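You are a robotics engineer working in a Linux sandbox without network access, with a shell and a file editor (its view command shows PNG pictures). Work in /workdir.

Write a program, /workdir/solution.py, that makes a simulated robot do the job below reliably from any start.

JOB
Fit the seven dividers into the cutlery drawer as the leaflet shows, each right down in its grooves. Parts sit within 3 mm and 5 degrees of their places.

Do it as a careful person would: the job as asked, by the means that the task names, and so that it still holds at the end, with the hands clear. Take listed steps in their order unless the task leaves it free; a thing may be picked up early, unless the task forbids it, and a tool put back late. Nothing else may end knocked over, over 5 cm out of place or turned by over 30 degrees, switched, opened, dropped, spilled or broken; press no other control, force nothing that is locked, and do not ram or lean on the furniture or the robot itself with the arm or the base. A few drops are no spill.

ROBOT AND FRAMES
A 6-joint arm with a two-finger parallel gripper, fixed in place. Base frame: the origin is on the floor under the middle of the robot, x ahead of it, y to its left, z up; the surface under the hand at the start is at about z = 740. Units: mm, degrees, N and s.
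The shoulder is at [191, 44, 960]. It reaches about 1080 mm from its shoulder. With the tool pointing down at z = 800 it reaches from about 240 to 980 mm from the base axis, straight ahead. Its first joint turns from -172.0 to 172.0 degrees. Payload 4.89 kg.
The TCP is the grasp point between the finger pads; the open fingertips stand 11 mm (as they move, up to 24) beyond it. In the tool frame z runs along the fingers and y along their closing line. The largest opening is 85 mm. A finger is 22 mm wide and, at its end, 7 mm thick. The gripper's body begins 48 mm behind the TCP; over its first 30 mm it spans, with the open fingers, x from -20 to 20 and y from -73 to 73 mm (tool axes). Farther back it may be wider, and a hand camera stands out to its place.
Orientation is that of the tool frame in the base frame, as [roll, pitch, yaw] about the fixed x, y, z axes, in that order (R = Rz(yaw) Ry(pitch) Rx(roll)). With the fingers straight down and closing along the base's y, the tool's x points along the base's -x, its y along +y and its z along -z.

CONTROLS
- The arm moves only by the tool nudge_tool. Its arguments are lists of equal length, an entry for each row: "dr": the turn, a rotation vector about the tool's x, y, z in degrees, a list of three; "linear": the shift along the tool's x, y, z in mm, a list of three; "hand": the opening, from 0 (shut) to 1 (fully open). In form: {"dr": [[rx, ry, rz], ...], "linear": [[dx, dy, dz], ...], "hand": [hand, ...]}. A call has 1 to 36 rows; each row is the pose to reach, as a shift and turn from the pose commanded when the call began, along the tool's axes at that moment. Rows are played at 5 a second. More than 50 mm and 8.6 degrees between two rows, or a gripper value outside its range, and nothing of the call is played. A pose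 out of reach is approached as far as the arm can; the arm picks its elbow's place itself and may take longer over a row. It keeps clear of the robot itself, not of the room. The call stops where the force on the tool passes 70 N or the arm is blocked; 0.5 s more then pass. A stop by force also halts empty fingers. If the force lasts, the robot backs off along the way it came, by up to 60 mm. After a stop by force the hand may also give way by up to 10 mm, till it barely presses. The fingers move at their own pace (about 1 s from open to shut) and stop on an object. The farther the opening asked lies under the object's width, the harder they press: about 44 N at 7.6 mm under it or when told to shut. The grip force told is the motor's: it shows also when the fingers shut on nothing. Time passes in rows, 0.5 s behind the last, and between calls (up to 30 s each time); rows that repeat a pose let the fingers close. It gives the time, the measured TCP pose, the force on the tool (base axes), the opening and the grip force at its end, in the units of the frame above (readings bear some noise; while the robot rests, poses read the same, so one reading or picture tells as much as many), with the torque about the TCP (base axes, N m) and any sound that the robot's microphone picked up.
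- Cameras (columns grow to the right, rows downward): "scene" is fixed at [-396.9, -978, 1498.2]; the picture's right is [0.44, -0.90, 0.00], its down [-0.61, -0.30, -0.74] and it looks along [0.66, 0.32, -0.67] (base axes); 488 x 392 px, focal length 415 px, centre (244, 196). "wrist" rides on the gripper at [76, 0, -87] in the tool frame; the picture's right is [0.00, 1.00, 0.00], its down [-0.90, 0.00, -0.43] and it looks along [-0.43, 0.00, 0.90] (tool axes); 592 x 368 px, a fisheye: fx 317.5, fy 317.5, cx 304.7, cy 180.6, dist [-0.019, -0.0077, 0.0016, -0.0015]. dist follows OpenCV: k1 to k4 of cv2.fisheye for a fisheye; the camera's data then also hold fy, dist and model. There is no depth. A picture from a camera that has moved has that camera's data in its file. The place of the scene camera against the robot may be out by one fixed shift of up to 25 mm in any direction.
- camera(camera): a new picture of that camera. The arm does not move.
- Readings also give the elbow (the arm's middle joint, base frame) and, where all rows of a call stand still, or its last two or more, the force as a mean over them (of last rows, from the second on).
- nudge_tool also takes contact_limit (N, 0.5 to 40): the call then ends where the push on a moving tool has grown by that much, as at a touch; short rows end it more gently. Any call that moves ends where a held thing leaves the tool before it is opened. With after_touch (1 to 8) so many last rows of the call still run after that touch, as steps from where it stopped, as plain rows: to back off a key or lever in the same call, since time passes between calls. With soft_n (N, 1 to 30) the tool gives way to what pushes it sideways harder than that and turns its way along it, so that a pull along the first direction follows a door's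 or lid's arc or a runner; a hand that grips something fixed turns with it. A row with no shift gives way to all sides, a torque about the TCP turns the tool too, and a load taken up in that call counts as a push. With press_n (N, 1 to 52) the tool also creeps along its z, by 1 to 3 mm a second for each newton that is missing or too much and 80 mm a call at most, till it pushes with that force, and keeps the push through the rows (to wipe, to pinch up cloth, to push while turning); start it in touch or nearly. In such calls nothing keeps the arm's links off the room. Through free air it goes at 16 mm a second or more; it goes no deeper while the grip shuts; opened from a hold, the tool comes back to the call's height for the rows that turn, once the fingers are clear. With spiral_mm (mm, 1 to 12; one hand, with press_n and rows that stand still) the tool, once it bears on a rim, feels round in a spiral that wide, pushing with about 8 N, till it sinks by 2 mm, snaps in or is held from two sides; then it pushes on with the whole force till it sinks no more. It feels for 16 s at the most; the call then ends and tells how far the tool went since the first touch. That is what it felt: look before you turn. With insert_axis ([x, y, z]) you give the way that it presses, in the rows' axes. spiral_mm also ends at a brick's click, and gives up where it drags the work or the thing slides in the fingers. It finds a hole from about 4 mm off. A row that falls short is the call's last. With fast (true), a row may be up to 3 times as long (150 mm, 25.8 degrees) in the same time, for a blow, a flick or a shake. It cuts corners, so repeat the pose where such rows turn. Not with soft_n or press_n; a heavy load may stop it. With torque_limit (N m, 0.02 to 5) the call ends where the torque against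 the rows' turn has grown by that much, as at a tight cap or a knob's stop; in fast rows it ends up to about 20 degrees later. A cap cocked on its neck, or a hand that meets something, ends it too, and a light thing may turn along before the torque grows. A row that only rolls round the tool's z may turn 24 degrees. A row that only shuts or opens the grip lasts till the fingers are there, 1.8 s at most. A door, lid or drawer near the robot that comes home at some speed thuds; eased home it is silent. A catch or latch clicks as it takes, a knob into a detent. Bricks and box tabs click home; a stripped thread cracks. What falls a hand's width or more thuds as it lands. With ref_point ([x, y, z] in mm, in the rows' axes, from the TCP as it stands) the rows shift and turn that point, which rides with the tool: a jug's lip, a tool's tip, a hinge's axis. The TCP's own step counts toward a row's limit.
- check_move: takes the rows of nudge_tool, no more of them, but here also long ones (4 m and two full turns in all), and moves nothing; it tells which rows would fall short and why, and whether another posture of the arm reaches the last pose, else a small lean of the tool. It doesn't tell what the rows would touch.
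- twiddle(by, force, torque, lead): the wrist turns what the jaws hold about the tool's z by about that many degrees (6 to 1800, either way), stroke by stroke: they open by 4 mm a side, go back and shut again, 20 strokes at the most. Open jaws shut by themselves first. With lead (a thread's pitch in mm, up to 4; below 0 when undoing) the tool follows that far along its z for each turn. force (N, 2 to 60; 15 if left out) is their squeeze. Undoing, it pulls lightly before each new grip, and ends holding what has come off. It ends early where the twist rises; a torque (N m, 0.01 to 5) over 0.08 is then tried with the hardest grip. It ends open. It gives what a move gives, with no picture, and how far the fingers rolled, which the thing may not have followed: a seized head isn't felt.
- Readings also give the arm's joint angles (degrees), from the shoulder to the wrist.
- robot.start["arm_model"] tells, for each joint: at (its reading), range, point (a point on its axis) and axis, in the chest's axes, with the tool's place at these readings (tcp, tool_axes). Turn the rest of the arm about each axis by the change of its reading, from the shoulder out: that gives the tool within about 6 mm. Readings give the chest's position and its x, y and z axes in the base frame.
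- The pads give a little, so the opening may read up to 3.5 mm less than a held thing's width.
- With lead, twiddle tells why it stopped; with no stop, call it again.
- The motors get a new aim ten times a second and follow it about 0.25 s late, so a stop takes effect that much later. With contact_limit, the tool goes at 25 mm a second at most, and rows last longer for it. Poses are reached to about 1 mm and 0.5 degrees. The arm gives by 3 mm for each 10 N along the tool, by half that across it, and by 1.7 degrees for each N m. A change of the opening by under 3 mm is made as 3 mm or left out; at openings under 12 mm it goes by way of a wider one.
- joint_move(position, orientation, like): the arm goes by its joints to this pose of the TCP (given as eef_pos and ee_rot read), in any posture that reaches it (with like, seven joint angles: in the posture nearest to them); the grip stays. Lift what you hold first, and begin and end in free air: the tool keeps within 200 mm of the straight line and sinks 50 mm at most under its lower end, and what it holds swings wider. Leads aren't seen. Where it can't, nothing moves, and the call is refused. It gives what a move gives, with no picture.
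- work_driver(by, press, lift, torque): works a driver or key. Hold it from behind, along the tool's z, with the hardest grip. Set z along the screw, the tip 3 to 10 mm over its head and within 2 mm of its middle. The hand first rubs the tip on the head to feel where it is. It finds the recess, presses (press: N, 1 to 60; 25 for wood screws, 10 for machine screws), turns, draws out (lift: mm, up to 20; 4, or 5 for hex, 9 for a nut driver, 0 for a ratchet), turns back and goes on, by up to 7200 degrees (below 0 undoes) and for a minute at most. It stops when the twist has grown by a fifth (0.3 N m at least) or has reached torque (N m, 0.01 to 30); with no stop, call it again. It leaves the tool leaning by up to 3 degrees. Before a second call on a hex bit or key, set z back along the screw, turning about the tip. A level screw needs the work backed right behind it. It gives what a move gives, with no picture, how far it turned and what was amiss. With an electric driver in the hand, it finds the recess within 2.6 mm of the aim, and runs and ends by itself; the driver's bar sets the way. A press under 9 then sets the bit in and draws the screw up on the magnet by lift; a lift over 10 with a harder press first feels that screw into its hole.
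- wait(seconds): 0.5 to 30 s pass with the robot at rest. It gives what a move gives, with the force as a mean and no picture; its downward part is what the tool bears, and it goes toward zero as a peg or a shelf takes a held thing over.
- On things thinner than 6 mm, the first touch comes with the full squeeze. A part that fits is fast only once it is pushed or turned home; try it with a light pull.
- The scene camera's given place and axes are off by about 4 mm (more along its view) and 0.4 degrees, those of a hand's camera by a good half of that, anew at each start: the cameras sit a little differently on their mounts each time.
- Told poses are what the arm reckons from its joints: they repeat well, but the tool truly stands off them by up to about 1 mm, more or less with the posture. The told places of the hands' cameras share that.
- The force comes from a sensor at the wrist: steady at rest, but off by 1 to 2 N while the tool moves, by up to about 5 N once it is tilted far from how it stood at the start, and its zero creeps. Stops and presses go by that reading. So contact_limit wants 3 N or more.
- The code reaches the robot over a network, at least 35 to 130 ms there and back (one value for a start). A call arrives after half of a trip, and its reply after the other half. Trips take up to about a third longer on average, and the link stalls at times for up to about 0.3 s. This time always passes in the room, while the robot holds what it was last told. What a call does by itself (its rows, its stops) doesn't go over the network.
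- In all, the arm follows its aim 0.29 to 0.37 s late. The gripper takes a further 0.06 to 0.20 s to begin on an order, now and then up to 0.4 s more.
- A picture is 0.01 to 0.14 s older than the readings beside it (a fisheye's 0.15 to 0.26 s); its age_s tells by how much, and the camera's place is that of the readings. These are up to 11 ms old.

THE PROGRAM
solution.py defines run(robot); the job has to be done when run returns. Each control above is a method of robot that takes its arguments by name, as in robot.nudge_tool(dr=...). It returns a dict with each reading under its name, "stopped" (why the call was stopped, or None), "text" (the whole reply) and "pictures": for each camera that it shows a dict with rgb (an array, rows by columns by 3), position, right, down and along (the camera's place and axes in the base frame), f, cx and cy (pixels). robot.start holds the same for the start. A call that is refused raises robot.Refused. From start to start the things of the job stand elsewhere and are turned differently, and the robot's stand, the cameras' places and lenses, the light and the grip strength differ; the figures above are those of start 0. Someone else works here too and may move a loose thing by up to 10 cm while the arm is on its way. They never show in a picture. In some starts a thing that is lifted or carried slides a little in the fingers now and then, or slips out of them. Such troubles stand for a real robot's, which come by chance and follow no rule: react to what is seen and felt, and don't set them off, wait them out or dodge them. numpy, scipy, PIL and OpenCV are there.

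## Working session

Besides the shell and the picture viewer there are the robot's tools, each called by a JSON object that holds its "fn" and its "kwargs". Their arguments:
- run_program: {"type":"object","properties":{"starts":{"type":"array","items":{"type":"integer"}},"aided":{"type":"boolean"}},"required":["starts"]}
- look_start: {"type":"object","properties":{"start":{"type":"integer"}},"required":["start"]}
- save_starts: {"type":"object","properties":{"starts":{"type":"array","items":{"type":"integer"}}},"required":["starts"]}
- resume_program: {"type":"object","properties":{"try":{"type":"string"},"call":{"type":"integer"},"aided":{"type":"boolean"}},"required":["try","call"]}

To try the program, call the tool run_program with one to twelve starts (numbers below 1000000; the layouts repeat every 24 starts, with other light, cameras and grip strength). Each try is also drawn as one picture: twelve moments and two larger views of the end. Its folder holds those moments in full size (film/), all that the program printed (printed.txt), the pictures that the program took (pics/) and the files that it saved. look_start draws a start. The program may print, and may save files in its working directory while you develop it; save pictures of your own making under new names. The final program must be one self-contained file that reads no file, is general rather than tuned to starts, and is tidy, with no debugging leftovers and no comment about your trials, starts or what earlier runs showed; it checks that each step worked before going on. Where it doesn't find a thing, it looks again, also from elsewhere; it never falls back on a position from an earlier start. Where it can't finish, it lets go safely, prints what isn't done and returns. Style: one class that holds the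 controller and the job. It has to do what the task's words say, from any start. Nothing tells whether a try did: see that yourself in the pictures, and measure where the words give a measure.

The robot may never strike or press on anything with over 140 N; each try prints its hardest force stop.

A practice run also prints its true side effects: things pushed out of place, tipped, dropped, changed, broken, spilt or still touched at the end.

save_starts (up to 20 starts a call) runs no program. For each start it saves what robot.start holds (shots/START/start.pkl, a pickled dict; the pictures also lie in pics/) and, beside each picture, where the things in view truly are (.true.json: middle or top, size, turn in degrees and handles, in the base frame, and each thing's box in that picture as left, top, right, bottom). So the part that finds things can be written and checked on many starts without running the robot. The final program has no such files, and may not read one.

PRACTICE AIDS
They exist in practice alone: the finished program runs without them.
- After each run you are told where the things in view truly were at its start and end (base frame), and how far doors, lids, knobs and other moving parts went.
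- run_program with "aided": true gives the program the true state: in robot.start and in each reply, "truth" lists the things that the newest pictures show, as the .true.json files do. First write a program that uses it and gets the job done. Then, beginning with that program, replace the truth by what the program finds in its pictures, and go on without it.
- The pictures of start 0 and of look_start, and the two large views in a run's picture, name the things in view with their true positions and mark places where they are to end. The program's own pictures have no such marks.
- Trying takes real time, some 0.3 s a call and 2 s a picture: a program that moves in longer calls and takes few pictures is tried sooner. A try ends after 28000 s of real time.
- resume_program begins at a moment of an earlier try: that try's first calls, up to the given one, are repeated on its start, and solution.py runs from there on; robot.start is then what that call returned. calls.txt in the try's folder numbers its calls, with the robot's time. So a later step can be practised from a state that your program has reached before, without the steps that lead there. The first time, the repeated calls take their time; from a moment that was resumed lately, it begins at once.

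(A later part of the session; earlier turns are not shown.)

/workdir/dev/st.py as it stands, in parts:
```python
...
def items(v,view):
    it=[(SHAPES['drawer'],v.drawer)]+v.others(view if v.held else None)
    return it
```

{"fn": "run_program", "kwargs": {"starts": [196,197,198,199,200,201,202,203,204,205,206,207]}}

```text
start 196: the program ran to its end; ended at 619 s after 344 calls; force stops 0; side effects: none; picture: runs/055_start196/film.png
truly, at the start (base frame, mm): cutlery drawer middle [247.0, -558.0, 787.0], turned 43.0 degrees; long divider middle [74.0, -823.0, 769.0], turned -49.0 degrees; long divider middle [38.0, -855.0, 769.0], turned -49.0 degrees; cross divider middle [-62.0, -869.0, 769.0], turned -134.0 degrees; short divider middle [435.0, -209.0, 769.0], turned -154.0 degrees; short divider middle [483.0, -308.0, 769.0], turned -154.0 degrees; short divider middle [387.0, -233.0, 769.0], turned -154.0 degrees; short divider middle [434.0, -332.0, 769.0], turned -154.0 degrees; divider rack middle [56.0, -839.0, 749.0], turned -139.0 degrees; divider rack middle [-62.0, -869.0, 749.0], turned -134.0 degrees
truly, at the end (base frame, mm): cutlery drawer middle [247.0, -558.0, 787.0], turned 43.0 degrees; long divider middle [241.0, -512.0, 775.0], turned 43.0 degrees; long divider middle [292.0, -566.0, 775.0], turned 43.0 degrees; cross divider middle [317.0, -491.0, 775.0], turned -137.0 degrees; short divider middle [209.0, -493.0, 775.0], turned -136.0 degrees; short divider middle [222.0, -682.0, 775.0], turned -137.0 degrees; short divider middle [121.0, -575.0, 775.0], turned -136.0 degrees; short divider middle [216.0, -587.0, 775.0], turned -137.0 degrees; leaflet middle [532.0, -818.0, 873.0], turned -138.0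 degrees

start 197: the program ran to its end; ended at 741 s after 395 calls; force stops 0; side effects: none; picture: runs/055_start197/film.png
truly, at the start (base frame, mm): cutlery drawer middle [403.0, -572.0, 787.0], turned -130.0 degrees; long divider middle [222.0, -803.0, 769.0], turned -47.0 degrees; long divider middle [187.0, -835.0, 769.0], turned -47.0 degrees; cross divider middle [102.0, -889.0, 769.0], turned -137.0 degrees; short divider middle [702.0, -334.0, 769.0], turned -146.0 degrees; short divider middle [763.0, -426.0, 769.0], turned -146.0 degrees; short divider middle [657.0, -364.0, 769.0], turned -146.0 degrees; short divider middle [718.0, -456.0, 769.0], turned -146.0 degrees; divider rack middle [204.0, -819.0, 749.0], turned -137.0 degrees
truly, at the end (base frame, mm): cutlery drawer middle [403.0, -572.0, 787.0], turned -130.0 degrees; long divider middle [414.0, -616.0, 775.0], turned -130.0 degrees; long divider middle [358.0, -569.0, 775.0], turned -130.0 degrees; cross divider middle [340.0, -646.0, 775.0], turned -130.0 degrees; short divider middle [448.0, -631.0, 775.0], turned -130.0 degrees; short divider middle [413.0, -446.0, 775.0], turned -130.0 degrees; short divider middle [526.0, -540.0, 775.0], turned -130.0 degrees; short divider middle [431.0, -538.0, 775.0], turned -130.0 degrees; divider rack middle [710.0, -395.0, 749.0], turned -146.0 degrees

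start 198: the program ran to its end; ended at 654 s after 356 calls; force stops 0; side effects: none; picture: runs/055_start198/film.png
truly, at the start (base frame, mm): cutlery drawer middle [245.0, -590.0, 787.0], turned -129.0 degrees; long divider middle [153.0, -889.0, 769.0], turned -44.0 degrees; long divider middle [120.0, -923.0, 769.0], turned -44.0 degrees; cross divider middle [12.0, -917.0, 769.0], turned -135.0 degrees; short divider middle [491.0, -318.0, 769.0], turned -123.0 degrees; short divider middle [583.0, -378.0, 769.0], turned -123.0 degrees; short divider middle [462.0, -363.0, 769.0], turned -123.0 degrees; short divider middle [554.0, -423.0, 769.0], turned -123.0 degrees; divider rack middle [523.0, -371.0, 749.0], turned -123.0 degrees
truly, at the end (base frame, mm): cutlery drawer middle [245.0, -589.0, 787.0], turned -129.0 degrees; long divider middle [257.0, -632.0, 775.0], turned -129.0 degrees; long divider middle [200.0, -586.0, 775.0], turned -129.0 degrees; cross divider middle [183.0, -663.0, 775.0], turned -129.0 degrees; short divider middle [367.0, -555.0, 775.0], turned -130.0 degrees; short divider middle [273.0, -555.0, 775.0], turned -129.0 degrees; short divider middle [291.0, -648.0, 775.0], turned -130.0 degrees; short divider middle [254.0, -462.0, 775.0], turned -129.0 degrees; divider rack middle [523.0, -371.0, 749.0], turned -123.0 degrees

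start 199: the program ran to its end; ended at 608 s after 344 calls; force stops 0; side effects: none; picture: runs/055_start199/film.png
truly, at the start (base frame, mm): cutlery drawer middle [282.0, -456.0, 787.0], turned -135.0 degrees; long divider middle [126.0, -727.0, 769.0], turned -46.0 degrees; long divider middle [91.0, -761.0, 769.0], turned -46.0 degrees; cross divider middle [-19.0, -838.0, 769.0], turned -165.0 degrees; short divider middle [565.0, -264.0, 769.0], turned -142.0 degrees; short divider middle [633.0, -350.0, 769.0], turned -142.0 degrees; short divider middle [522.0, -297.0, 769.0], turned -142.0 degrees; short divider middle [591.0, -383.0, 769.0], turned -142.0 degrees; divider rack middle [578.0, -324.0, 749.0], turned -142.0 degrees; leaflet middle [606.0, -676.0, 873.0], turned -125.0 degrees
truly, at the end (base frame, mm): cutlery drawer middle [282.0, -456.0, 787.0], turned -135.0 degrees; long divider middle [289.0, -500.0, 775.0], turned -135.0 degrees; long divider middle [238.0, -448.0, 775.0], turned -135.0 degrees; cross divider middle [213.0, -523.0, 775.0], turned -135.0 degrees; short divider middle [323.0, -519.0, 775.0], turned -135.0 degrees; short divider middle [303.0, -330.0, 775.0], turned -135.0 degrees; short divider middle [407.0, -434.0, 775.0], turned -135.0 degrees; short divider middle [313.0, -425.0, 775.0], turned -135.0 degrees; divider rack middle [578.0, -323.0, 749.0], turned -142.0 degrees

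start 200: the program ran to its end; ended at 654 s after 346 calls; force stops 0; side effects: none; picture: runs/055_start200/film.png
truly, at the start (base frame, mm): cutlery drawer middle [443.0, -649.0, 787.0], turned -140.0 degrees; long divider middle [230.0, -848.0, 769.0], turned -45.0 degrees; long divider middle [196.0, -882.0, 769.0], turned -45.0 degrees; cross divider middle [187.0, -990.0, 769.0], turned -126.0 degrees; short divider middle [661.0, -293.0, 769.0], turned -130.0 degrees; short divider middle [745.0, -364.0, 769.0], turned -130.0 degrees; short divider middle [626.0, -334.0, 769.0], turned -130.0 degrees; short divider middle [710.0, -405.0, 769.0], turned -130.0 degrees
truly, at the end (base frame, mm): cutlery drawer middle [443.0, -649.0, 787.0], turned -140.0 degrees; long divider middle [447.0, -693.0, 775.0], turned -140.0 degrees; long divider middle [400.0, -637.0, 775.0], turned -140.0 degrees; cross divider middle [369.0, -709.0, 775.0], turned -140.0 degrees; short divider middle [478.0, -716.0, 775.0], turned -140.0 degrees; short divider middle [477.0, -526.0, 775.0], turned -140.0 degrees; short divider middle [570.0, -639.0, 775.0], turned -141.0 degrees; short divider middle [477.0, -620.0, 775.0], turned -140.0 degrees; divider rack middle [686.0, -349.0, 749.0], turned -130.0 degrees; leaflet middle [715.0, -779.0, 873.0], turned -133.0 degrees

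start 201: the program ran to its end; ended at 756 s after 406 calls; force stops 0; side effects: none; picture: runs/055_start201/film.png
truly, at the start (base frame, mm): cutlery drawer middle [283.0, -670.0, 787.0], turned -125.0 degrees; long divider middle [65.0, -870.0, 769.0], turned -51.0 degrees; long divider middle [28.0, -901.0, 769.0], turned -51.0 degrees; cross divider middle [-105.0, -917.0, 769.0], turned -141.0 degrees; short divider middle [500.0, -389.0, 769.0], turned -139.0 degrees; short divider middle [571.0, -472.0, 769.0], turned -139.0 degrees; short divider middle [459.0, -424.0, 769.0], turned -139.0 degrees; short divider middle [530.0, -507.0, 769.0], turned -139.0 degrees; divider rack middle [515.0, -448.0, 749.0], turned -139.0 degrees
truly, at the end (base frame, mm): cutlery drawer middle [283.0, -670.0, 787.0], turned -125.0 degrees; long divider middle [298.0, -713.0, 775.0], turned -125.0 degrees; long divider middle [238.0, -670.0, 775.0], turned -125.0 degrees; cross divider middle [227.0, -748.0, 775.0], turned -126.0 degrees; short divider middle [334.0, -726.0, 775.0], turned -126.0 degrees; short divider middle [284.0, -543.0, 775.0], turned -126.0 degrees; short divider middle [403.0, -628.0, 775.0], turned -126.0 degrees; short divider middle [309.0, -635.0, 775.0], turned -125.0 degrees; divider rack middle [515.0, -448.0, 749.0], turned -139.0 degrees

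start 202: the program ran to its end; ended at 632 s after 357 calls; force stops 0; side effects: none; picture: runs/055_start202/film.png
truly, at the start (base frame, mm): cutlery drawer middle [345.0, -627.0, 787.0], turned 41.0 degrees; long divider middle [147.0, -833.0, 769.0], turned -46.0 degrees; long divider middle [112.0, -866.0, 769.0], turned -46.0 degrees; cross divider middle [-52.0, -859.0, 769.0], turned -104.0 degrees; short divider middle [603.0, -321.0, 769.0], turned -165.0 degrees; short divider middle [632.0, -427.0, 769.0], turned -165.0 degrees; short divider middle [551.0, -335.0, 769.0], turned -165.0 degrees; short divider middle [580.0, -441.0, 769.0], turned -165.0 degrees; divider rack middle [-52.0, -859.0, 749.0], turned -104.0 degrees; divider rack middle [130.0, -850.0, 749.0], turned -136.0 degrees
truly, at the end (base frame, mm): cutlery drawer middle [345.0, -627.0, 787.0], turned 41.0 degrees; long divider middle [341.0, -582.0, 775.0], turned 41.0 degrees; long divider middle [389.0, -637.0, 775.0], turned 41.0 degrees; cross divider middle [418.0, -564.0, 775.0], turned -139.0 degrees; short divider middle [309.0, -560.0, 775.0], turned -139.0 degrees; short divider middle [313.0, -750.0, 775.0], turned -140.0 degrees; short divider middle [218.0, -639.0, 775.0], turned -139.0 degrees; short divider middle [312.0, -655.0, 775.0], turned -140.0 degrees; leaflet middle [549.0, -862.0, 873.0], turned -140.0 degrees; divider rack middle [130.0, -850.0, 749.0], turned -136.0 degrees

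start 203: the program ran to its end; ended at 1085 s after 524 calls; force stops 0; side effects: none; picture: runs/055_start203/film.png
truly, at the start (base frame, mm): cutlery drawer middle [298.0, -647.0, 787.0], turned -133.0 degrees; long divider middle [108.0, -852.0, 769.0], turned -44.0 degrees; long divider middle [74.0, -886.0, 769.0], turned -44.0 degrees; cross divider middle [-11.0, -915.0, 769.0], turned -132.0 degrees; short divider middle [536.0, -304.0, 769.0], turned -151.0 degrees; short divider middle [589.0, -400.0, 769.0], turned -151.0 degrees; short divider middle [489.0, -330.0, 769.0], turned -151.0 degrees; short divider middle [542.0, -426.0, 769.0], turned -151.0 degrees; divider rack middle [-11.0, -915.0, 749.0], turned -132.0 degrees; divider rack middle [91.0, -869.0, 749.0], turned -134.0 degrees
truly, at the end (base frame, mm): cutlery drawer middle [300.0, -649.0, 787.0], turned -133.0 degrees; long divider middle [309.0, -694.0, 775.0], turned -133.0 degrees; long divider middle [255.0, -644.0, 775.0], turned -133.0 degrees; cross divider middle [235.0, -720.0, 775.0], turned -133.0 degrees; short divider middle [343.0, -711.0, 775.0], turned -132.0 degrees; short divider middle [317.0, -524.0, 775.0], turned -133.0 degrees; short divider middle [424.0, -623.0, 775.0], turned -132.0 degrees; short divider middle [330.0, -617.0, 775.0], turned -133.0 degrees; divider rack middle [539.0, -365.0, 749.0], turned -151.0 degrees

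start 204: the program ran to its end; ended at 617 s after 342 calls; force stops 0; side effects: none; picture: runs/055_start204/film.png
truly, at the start (base frame, mm): cutlery drawer middle [385.0, -528.0, 787.0], turned -135.0 degrees; long divider middle [170.0, -754.0, 769.0], turned -49.0 degrees; long divider middle [133.0, -785.0, 769.0], turned -49.0 degrees; cross divider middle [-22.0, -793.0, 769.0], turned -140.0 degrees; short divider middle [570.0, -234.0, 769.0], turned -111.0 degrees; short divider middle [672.0, -273.0, 769.0], turned -111.0 degrees; short divider middle [550.0, -284.0, 769.0], turned -111.0 degrees; short divider middle [653.0, -324.0, 769.0], turned -111.0 degrees; divider rack middle [611.0, -279.0, 749.0], turned -111.0 degrees
truly, at the end (base frame, mm): cutlery drawer middle [385.0, -528.0, 787.0], turned -135.0 degrees; long divider middle [393.0, -573.0, 775.0], turned -135.0 degrees; long divider middle [341.0, -520.0, 775.0], turned -136.0 degrees; cross divider middle [317.0, -596.0, 775.0], turned -135.0 degrees; short divider middle [511.0, -508.0, 775.0], turned -136.0 degrees; short divider middle [417.0, -497.0, 775.0], turned -135.0 degrees; short divider middle [426.0, -592.0, 775.0], turned -136.0 degrees; short divider middle [408.0, -403.0, 775.0], turned -135.0 degrees; divider rack middle [611.0, -279.0, 749.0], turned -111.0 degrees

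start 205: the program ran to its end; ended at 619 s after 345 calls; force stops 0; side effects: none; picture: runs/055_start205/film.png
truly, at the start (base frame, mm): cutlery drawer middle [347.0, -593.0, 787.0], turned -147.0 degrees; long divider middle [101.0, -786.0, 769.0], turned -46.0 degrees; long divider middle [66.0, -820.0, 769.0], turned -46.0 degrees; cross divider middle [8.0, -932.0, 769.0], turned -164.0 degrees; short divider middle [512.0, -216.0, 769.0], turned -152.0 degrees; short divider middle [563.0, -313.0, 769.0], turned -152.0 degrees; short divider middle [465.0, -241.0, 769.0], turned -152.0 degrees; short divider middle [515.0, -338.0, 769.0], turned -152.0 degrees; divider rack middle [84.0, -803.0, 749.0], turned -136.0 degrees
truly, at the end (base frame, mm): cutlery drawer middle [347.0, -593.0, 787.0], turned -147.0 degrees; long divider middle [346.0, -637.0, 775.0], turned -147.0 degrees; long divider middle [305.0, -576.0, 775.0], turned -147.0 degrees; cross divider middle [266.0, -645.0, 775.0], turned -147.0 degrees; short divider middle [374.0, -663.0, 775.0], turned -147.0 degrees; short divider middle [394.0, -474.0, 775.0], turned -147.0 degrees; short divider middle [474.0, -597.0, 775.0], turned -147.0 degrees; short divider middle [384.0, -568.0, 775.0], turned -147.0 degrees; divider rack middle [514.0, -277.0, 749.0], turned -152.0 degrees

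start 206: the program ran to its end; ended at 630 s after 339 calls; force stops 0; side effects: none; picture: runs/055_start206/film.png
truly, at the start (base frame, mm): cutlery drawer middle [238.0, -582.0, 787.0], turned -141.0 degrees; long divider middle [90.0, -834.0, 769.0], turned -48.0 degrees; long divider middle [54.0, -866.0, 769.0], turned -48.0 degrees; cross divider middle [-108.0, -864.0, 769.0], turned -168.0 degrees; short divider middle [535.0, -325.0, 769.0], turned -158.0 degrees; short divider middle [576.0, -427.0, 769.0], turned -158.0 degrees; short divider middle [485.0, -345.0, 769.0], turned -158.0 degrees; short divider middle [526.0, -447.0, 769.0], turned -158.0 degrees; divider rack middle [530.0, -386.0, 749.0], turned -158.0 degrees
truly, at the end (base frame, mm): cutlery drawer middle [238.0, -582.0, 787.0], turned -141.0 degrees; long divider middle [241.0, -627.0, 775.0], turned -141.0 degrees; long divider middle [195.0, -570.0, 775.0], turned -141.0 degrees; cross divider middle [163.0, -642.0, 775.0], turned -141.0 degrees; short divider middle [271.0, -650.0, 775.0], turned -141.0 degrees; short divider middle [273.0, -460.0, 775.0], turned -142.0 degrees; short divider middle [365.0, -574.0, 775.0], turned -141.0 degrees; short divider middle [272.0, -555.0, 775.0], turned -141.0 degrees; divider rack middle [530.0, -386.0, 749.0], turned -158.0 degrees

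start 207: the program ran to its end; ended at 602 s after 343 calls; force stops 0; side effects: none; picture: runs/055_start207/film.png
truly, at the start (base frame, mm): cutlery drawer middle [330.0, -654.0, 787.0], turned -135.0 degrees; long divider middle [161.0, -872.0, 769.0], turned -47.0 degrees; long divider middle [126.0, -905.0, 769.0], turned -47.0 degrees; cross divider middle [63.0, -1005.0, 769.0], turned -159.0 degrees; short divider middle [532.0, -358.0, 769.0], turned -127.0 degrees; short divider middle [619.0, -424.0, 769.0], turned -127.0 degrees; short divider middle [499.0, -401.0, 769.0], turned -127.0 degrees; short divider middle [586.0, -467.0, 769.0], turned -127.0 degrees; divider rack middle [559.0, -413.0, 749.0], turned -127.0 degrees
truly, at the end (base frame, mm): cutlery drawer middle [330.0, -654.0, 787.0], turned -135.0 degrees; long divider middle [337.0, -698.0, 775.0], turned -135.0 degrees; long divider middle [285.0, -646.0, 775.0], turned -135.0 degrees; cross divider middle [262.0, -721.0, 775.0], turned -135.0 degrees; short divider middle [455.0, -632.0, 775.0], turned -135.0 degrees; short divider middle [361.0, -622.0, 775.0], turned -135.0 degrees; short divider middle [371.0, -717.0, 775.0], turned -135.0 degrees; short divider middle [351.0, -528.0, 775.0], turned -135.0 degrees; divider rack middle [559.0, -413.0, 749.0], turned -127.0 degrees
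```

```bash
cd /workdir && python3 - <<'P'
import numpy as np
D={
196:[(247,-558,43),(241,-512,775,43),(292,-566,775,43),(317,-491,775,-137),(209,-493,775,-136),(222,-682,775,-137),(121,-575,775,-136),(216,-587,775,-137)],
197:[(403,-572,-130),(414,-616,775,-130),(358,-569,775,-130),(340,-646,775,-130),(448,-631,775,-130),(413,-446,775,-130),(526,-540,775,-130),(431,-538,775,-130)],
198:[(245,-589,-129),(257,-632,775,-129),(200,-586,775,-129),(183,-663,775,-129),(367,-555,775,-130),(273,-555,775,-129),(291,-648,775,-130),(254,-462,775,-129)],
199:[(282,-456,-135),(289,-500,775,-135),(238,-448,775,-135),(213,-523,775,-135),(323,-519,775,-135),(303,-330,775,-135),(407,-434,775,-135),(313,-425,775,-135)],
200:[(443,-649,-140),(447,-693,775,-140),(400,-637,775,-140),(369,-709,775,-140),(478,-716,775,-140),(477,-526,775,-140),(570,-639,775,-141),(477,-620,775,-140)],
201:[(283,-670,-125),(298,-713,775,-125),(238,-670,775,-125),(227,-748,775,-126),(334,-726,775,-126),(284,-543,775,-126),(403,-628,775,-126),(309,-635,775,-125)],
202:[(345,-627,41),(341,-582,775,41),(389,-637,775,41),(418,-564,775,-139),(309,-560,775,-139),(313,-750,775,-140),(218,-639,775,-139),(312,-655,775,-140)],
203:[(300,-649,-133),(309,-694,775,-133),(255,-644,775,-133),(235,-720,775,-133),(343,-711,775,-132),(317,-524,775,-133),(424,-623,775,-132),(330,-617,775,-133)],
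204:[(385,-528,-135),(393,-573,775,-135),(341,-520,775,-136),(317,-596,775,-135),(511,-508,775,-136),(417,-497,775,-135),(426,-592,775,-136),(408,-403,775,-135)],
205:[(347,-593,-147),(346,-637,775,-147),(305,-576,775,-147),(266,-645,775,-147),(374,-663,775,-147),(394,-474,775,-147),(474,-597,775,-147),(384,-568,775,-147)],
206:[(238,-582,-141),(241,-627,775,-141),(195,-570,775,-141),(163,-642,775,-141),(271,-650,775,-141),(273,-460,775,-142),(365,-574,775,-141),(272,-555,775,-141)],
207:[(330,-654,-135),(337,-698,775,-135),(285,-646,775,-135),(262,-721,775,-135),(455,-632,775,-135),(361,-622,775,-135),(371,-717,775,-135),(351,-528,775,-135)]}
plan=np.array([(0,36.67),(0,-36.67),(70,0),(-130,73.6),(-10,73.6),(-70,0),(-130,-73.6)])
for s,(d,*p) in D.items():
    p=np.array(p,float); a=np.radians(d[2]); R=np.array([[np.cos(a),-np.sin(a)],[np.sin(a),np.cos(a)]])
    q=(p[:,:2]-d[:2])@R-[26,0]
    dist=np.linalg.norm(q[:,None]-plan,axis=2)
    print(s,'places',sorted(dist.argmin(1).tolist()),'max off %.1f mm'%dist.min(1).max(),'z',set(p[:,2].tolist()),'turn',np.abs((p[:,3]-d[2]+90)%180-90).max())
P
cat runs/055_*/printed.txt | wc -c; cmp solution.py runs/055_start207/solution.py && echo "same file"
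for s in 196 197 198 201 202 203; do echo "$s: $(grep camera runs/055_start$s/calls.txt | awk '{printf "%d ", $2}')"; done
```

```text
196 places [0, 1, 2, 3, 4, 5, 6] max off 1.6 mm z {775.0} turn 1.0
197 places [0, 1, 2, 3, 4, 5, 6] max off 1.4 mm z {775.0} turn 0.0
198 places [0, 1, 2, 3, 4, 5, 6] max off 1.7 mm z {775.0} turn 1.0
199 places [0, 1, 2, 3, 4, 5, 6] max off 1.4 mm z {775.0} turn 0.0
200 places [0, 1, 2, 3, 4, 5, 6] max off 1.8 mm z {775.0} turn 1.0
201 places [0, 1, 2, 3, 4, 5, 6] max off 1.7 mm z {775.0} turn 1.0
202 places [0, 1, 2, 3, 4, 5, 6] max off 2.0 mm z {775.0} turn 1.0
203 places [0, 1, 2, 3, 4, 5, 6] max off 1.3 mm z {775.0} turn 1.0
204 places [0, 1, 2, 3, 4, 5, 6] max off 1.6 mm z {775.0} turn 1.0
205 places [0, 1, 2, 3, 4, 5, 6] max off 1.2 mm z {775.0} turn 0.0
206 places [0, 1, 2, 3, 4, 5, 6] max off 1.1 mm z {775.0} turn 1.0
207 places [0, 1, 2, 3, 4, 5, 6] max off 0.9 mm z {775.0} turn 0.0
0
same file
196: 5 8 11 14 17 21 26 39 43 47 50 54 59 77 84 87 94 97 145 147 154 161 164 171 173 225 227 232 239 242 250 252 295 297 301 307 311 317 320 362 365 370 376 380 385 388 433 436 439 446 449 454 457 502 505 509 515 519 525 528 570 573 578 580 583 585 590 593 597 600 602 604 608 610 613 616 
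197: 4 7 10 13 16 19 25 37 41 46 48 53 57 76 83 86 91 94 141 144 148 155 159 164 166 226 229 234 240 244 248 251 295 298 302 309 312 316 318 365 367 371 377 381 390 394 397 400 403 407 413 425 429 433 436 441 445 462 465 475 479 482 486 489 493 500 507 510 515 518 562 565 569 576 579 584 586 626 629 633 639 643 648 651 691 694 699 702 705 707 712 715 718 721 724 727 729 732 735 737 
198: 3 6 9 12 15 18 24 36 40 45 48 52 57 75 82 85 97 104 107 114 116 171 173 178 185 188 195 198 252 255 261 267 271 275 278 323 325 330 337 340 345 347 351 354 398 401 404 411 414 419 422 465 467 471 478 481 486 489 533 536 540 547 550 555 558 604 607 612 614 618 620 625 628 631 633 637 640 642 645 648 651 
201: 3 6 9 11 15 18 24 37 41 45 48 53 57 76 83 86 91 94 140 142 148 155 158 163 166 212 215 220 226 235 242 245 251 254 295 298 302 309 313 321 324 328 331 334 337 344 355 359 364 367 371 376 393 396 405 409 412 416 420 423 432 439 442 446 449 494 497 500 507 511 517 519 575 577 581 588 591 595 598 640 643 646 653 657 661 664 706 709 714 716 720 722 727 730 733 735 739 742 744 747 750 753 
202: 5 8 11 14 17 20 25 38 42 46 49 53 58 77 84 87 98 105 108 114 116 164 167 173 179 182 188 191 239 241 246 252 256 262 265 315 318 321 327 331 337 340 381 384 389 395 398 403 406 446 449 452 459 462 467 469 511 514 517 524 527 533 536 584 587 592 594 596 599 604 606 610 613 615 618 621 623 626 629 
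203: 8 11 14 17 20 23 29 42 47 51 54 59 63 82 89 93 99 102 179 182 188 195 199 205 208 277 279 286 293 296 301 304 377 380 385 392 396 400 403 446 449 453 460 463 470 473 526 529 533 540 544 548 551 601 603 607 614 623 630 633 638 640 644 716 720 724 728 775 777 782 786 789 792 796 799 805 818 822 826 829 834 839 856 858 868 871 875 879 883 886 938 942 945 949 953 956 966 973 977 980 983 1034 1037 1042 1045 1048 1051 1056 1059 1062 1064 1068 1071 1074 1076 1079 1082 
```

View /workdir/runs/055_start203/film.png

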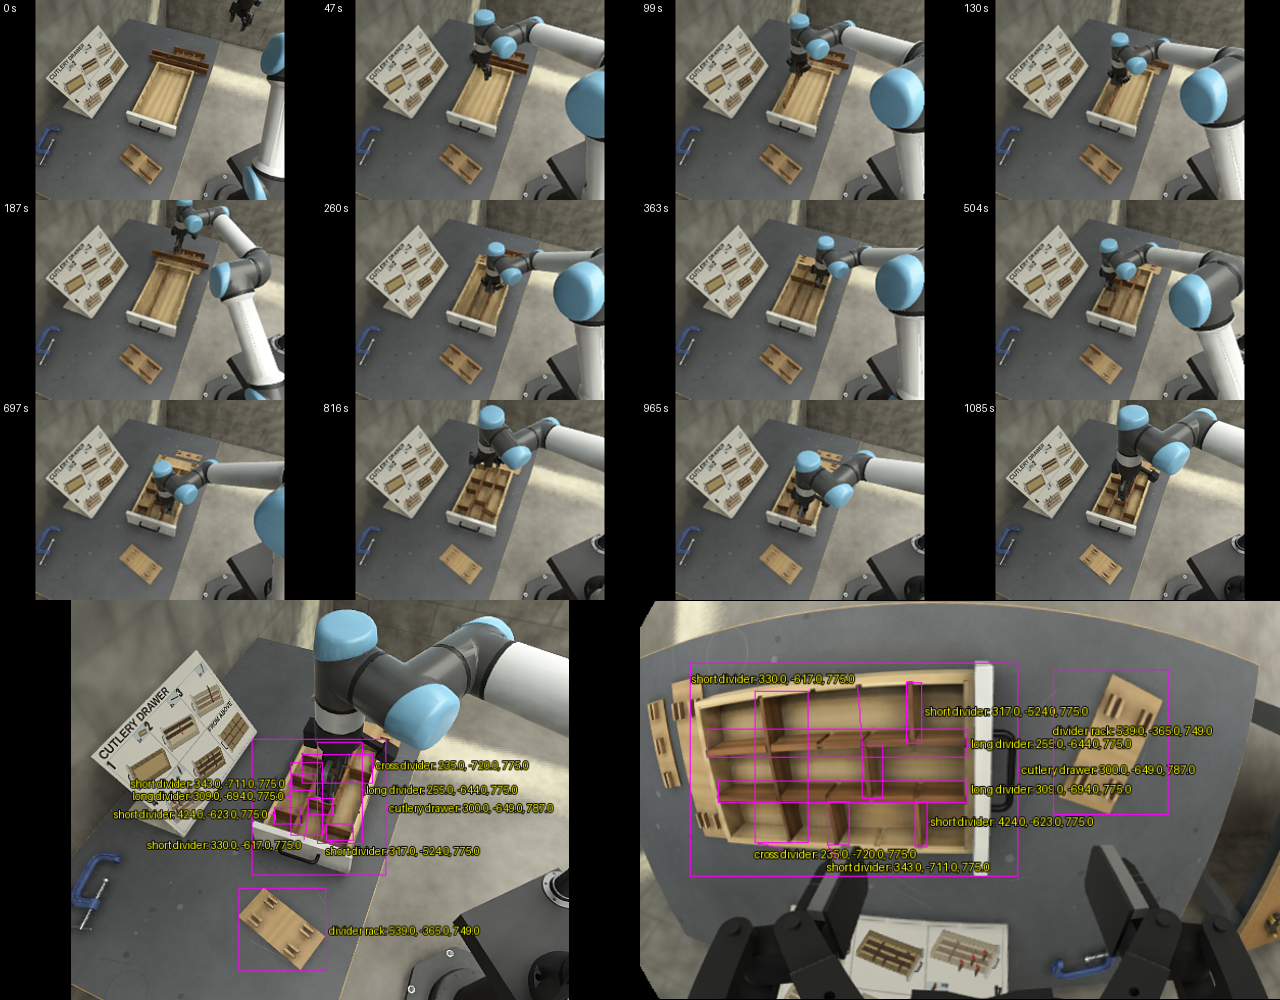

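```bash
cd /workdir && python3 - <<'P'
import glob,cv2,numpy as np
def pics(s,ts):
    run=f'/workdir/runs/055_start{s}'
    T=[float(l.split()[1]) for l in open(run+'/calls.txt') if 'camera' in l]
    P=sorted(glob.glob(run+'/pics/*wrist.png')); P=P[len(P)-len(T):]
    o=[]
    for t in ts:
        k=int(np.argmin([abs(x-t-.5) for x in T]))
        i=cv2.resize(cv2.imread(P[k]),None,fx=.62,fy=.62,interpolation=cv2.INTER_AREA)
        cv2.putText(i,'%d: %d s'%(s,T[k]),(4,16),0,.55,(0,255,255),2); o.append(i)
    return o
def sheet(ims,out): cv2.imwrite(out,np.vstack([np.hstack(ims[i:i+4]) for i in range(0,len(ims),4)]))
sheet(pics(203,[614,623,630,633,640,644,716,720,724,728,775,777,826,858,875,879,945,966,977,1034]),'/tmp/s203.png')
sheet(pics(197,[377,381,390,500])+pics(201,[226,235,242,245])+pics(201,[309,313,321,432])+pics(198,[82,85,97,107])+pics(202,[84,87,98,108]),'/tmp/sx.png')
P
```

```text
(no output)
```

View /tmp/s203.png

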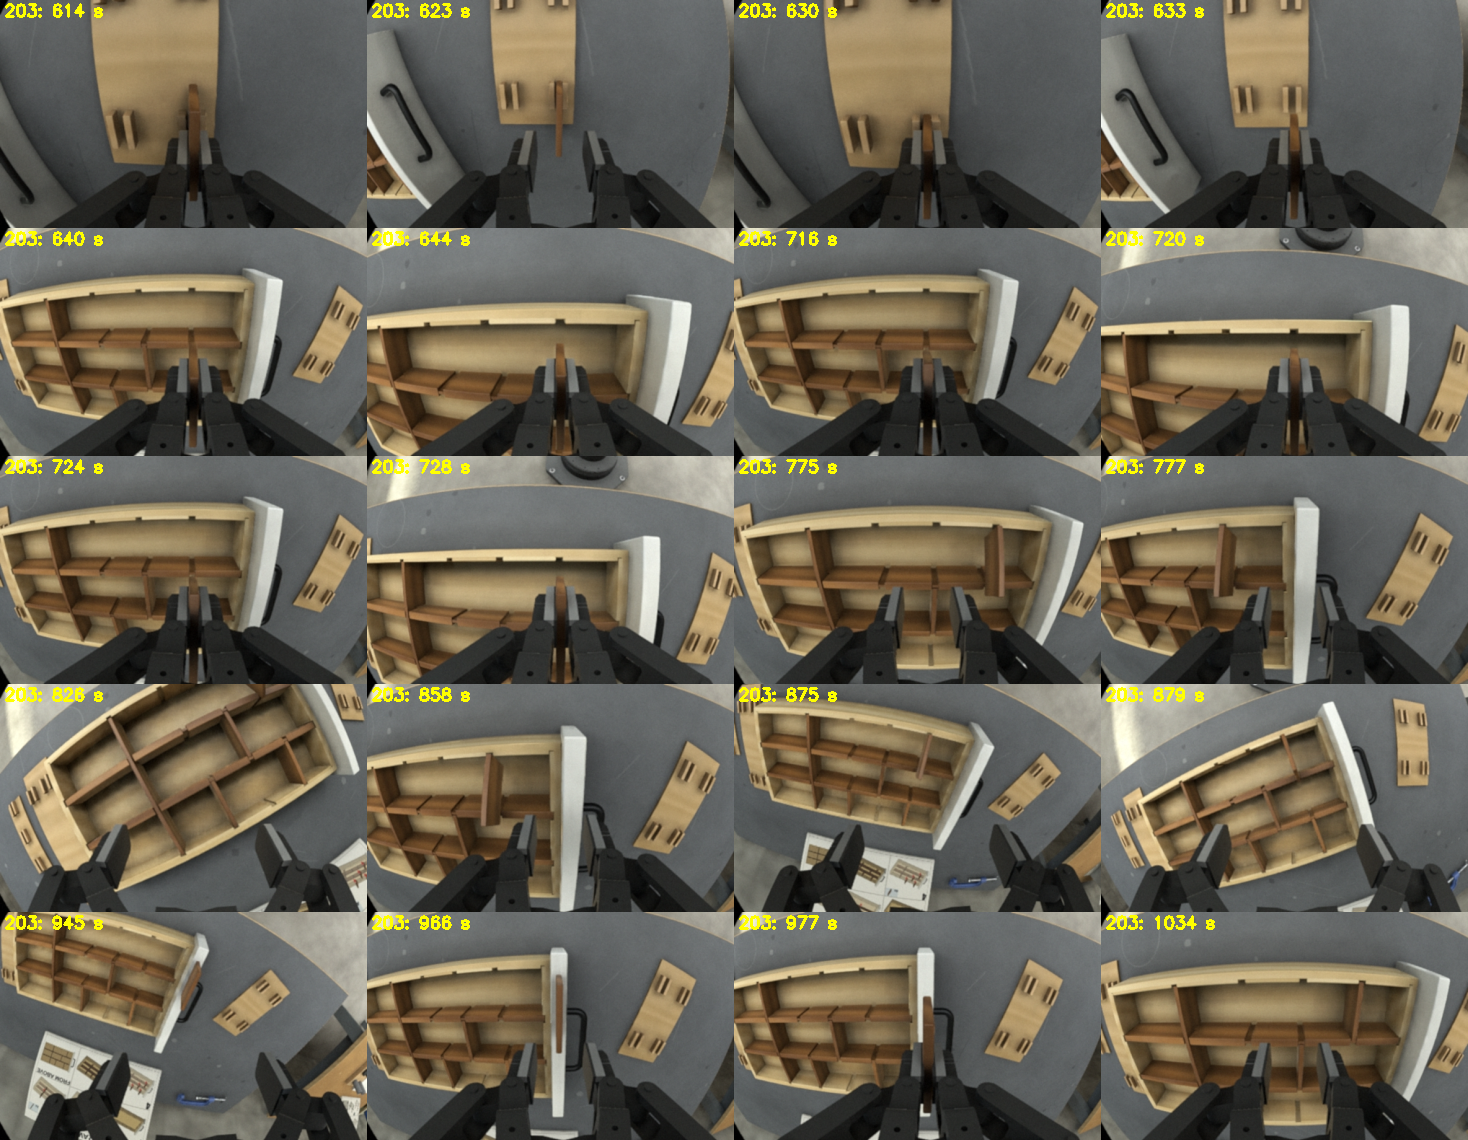

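View /tmp/sx.png

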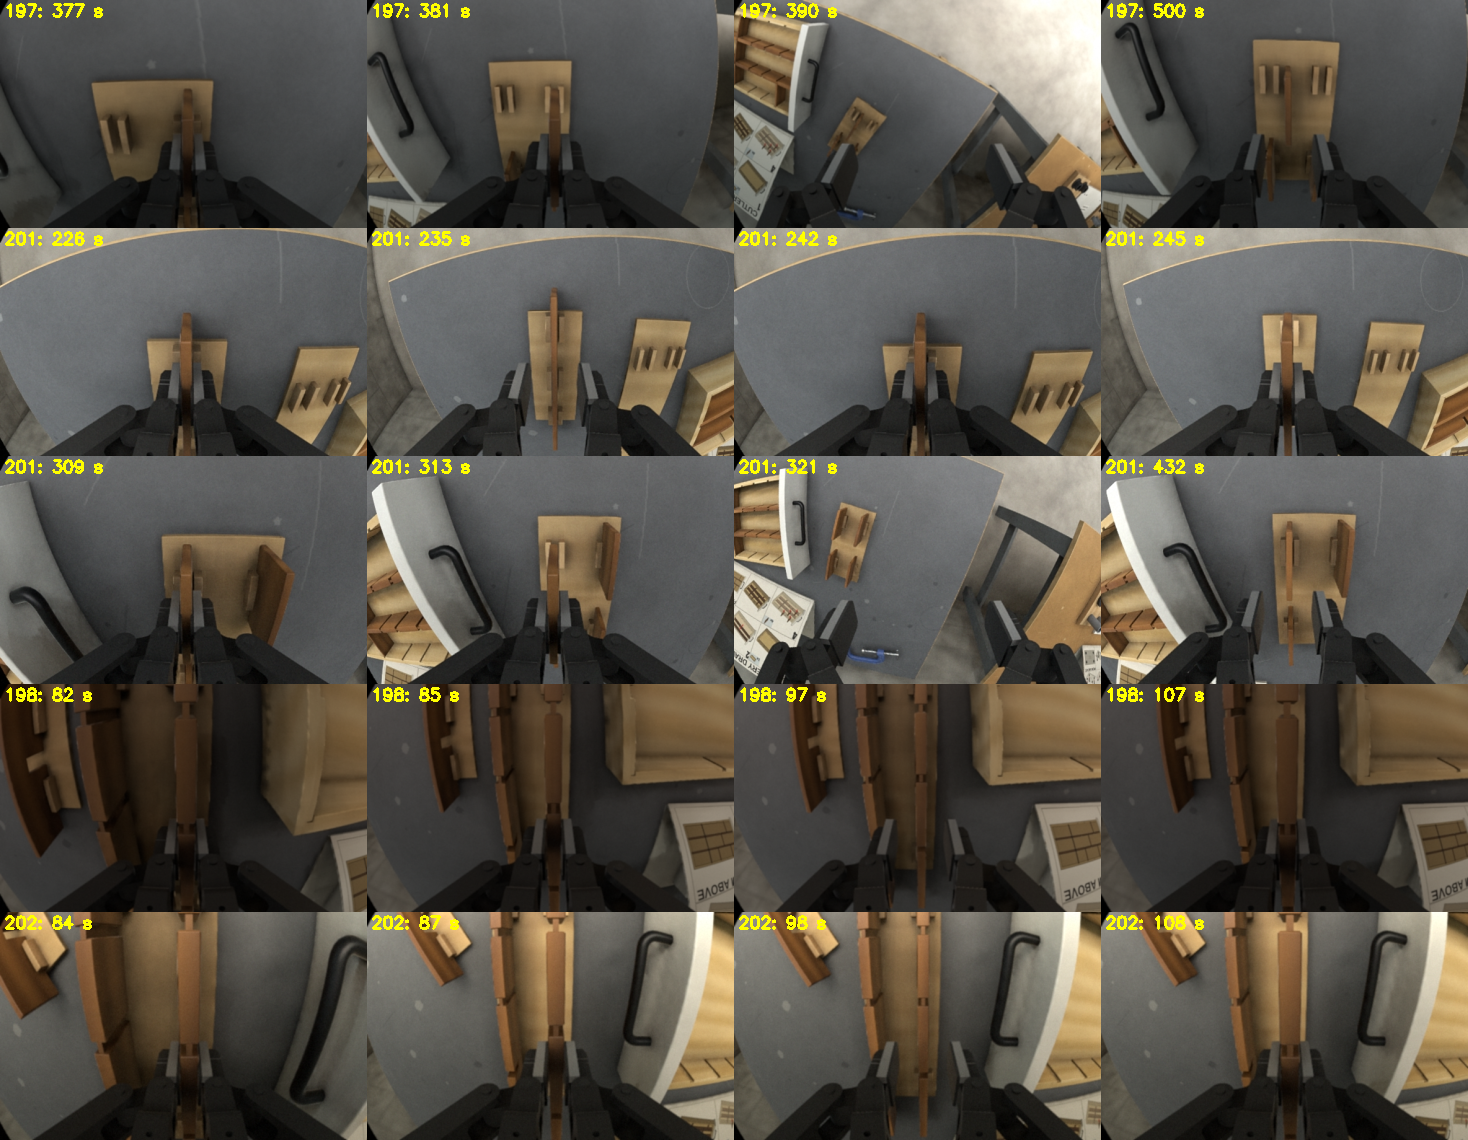

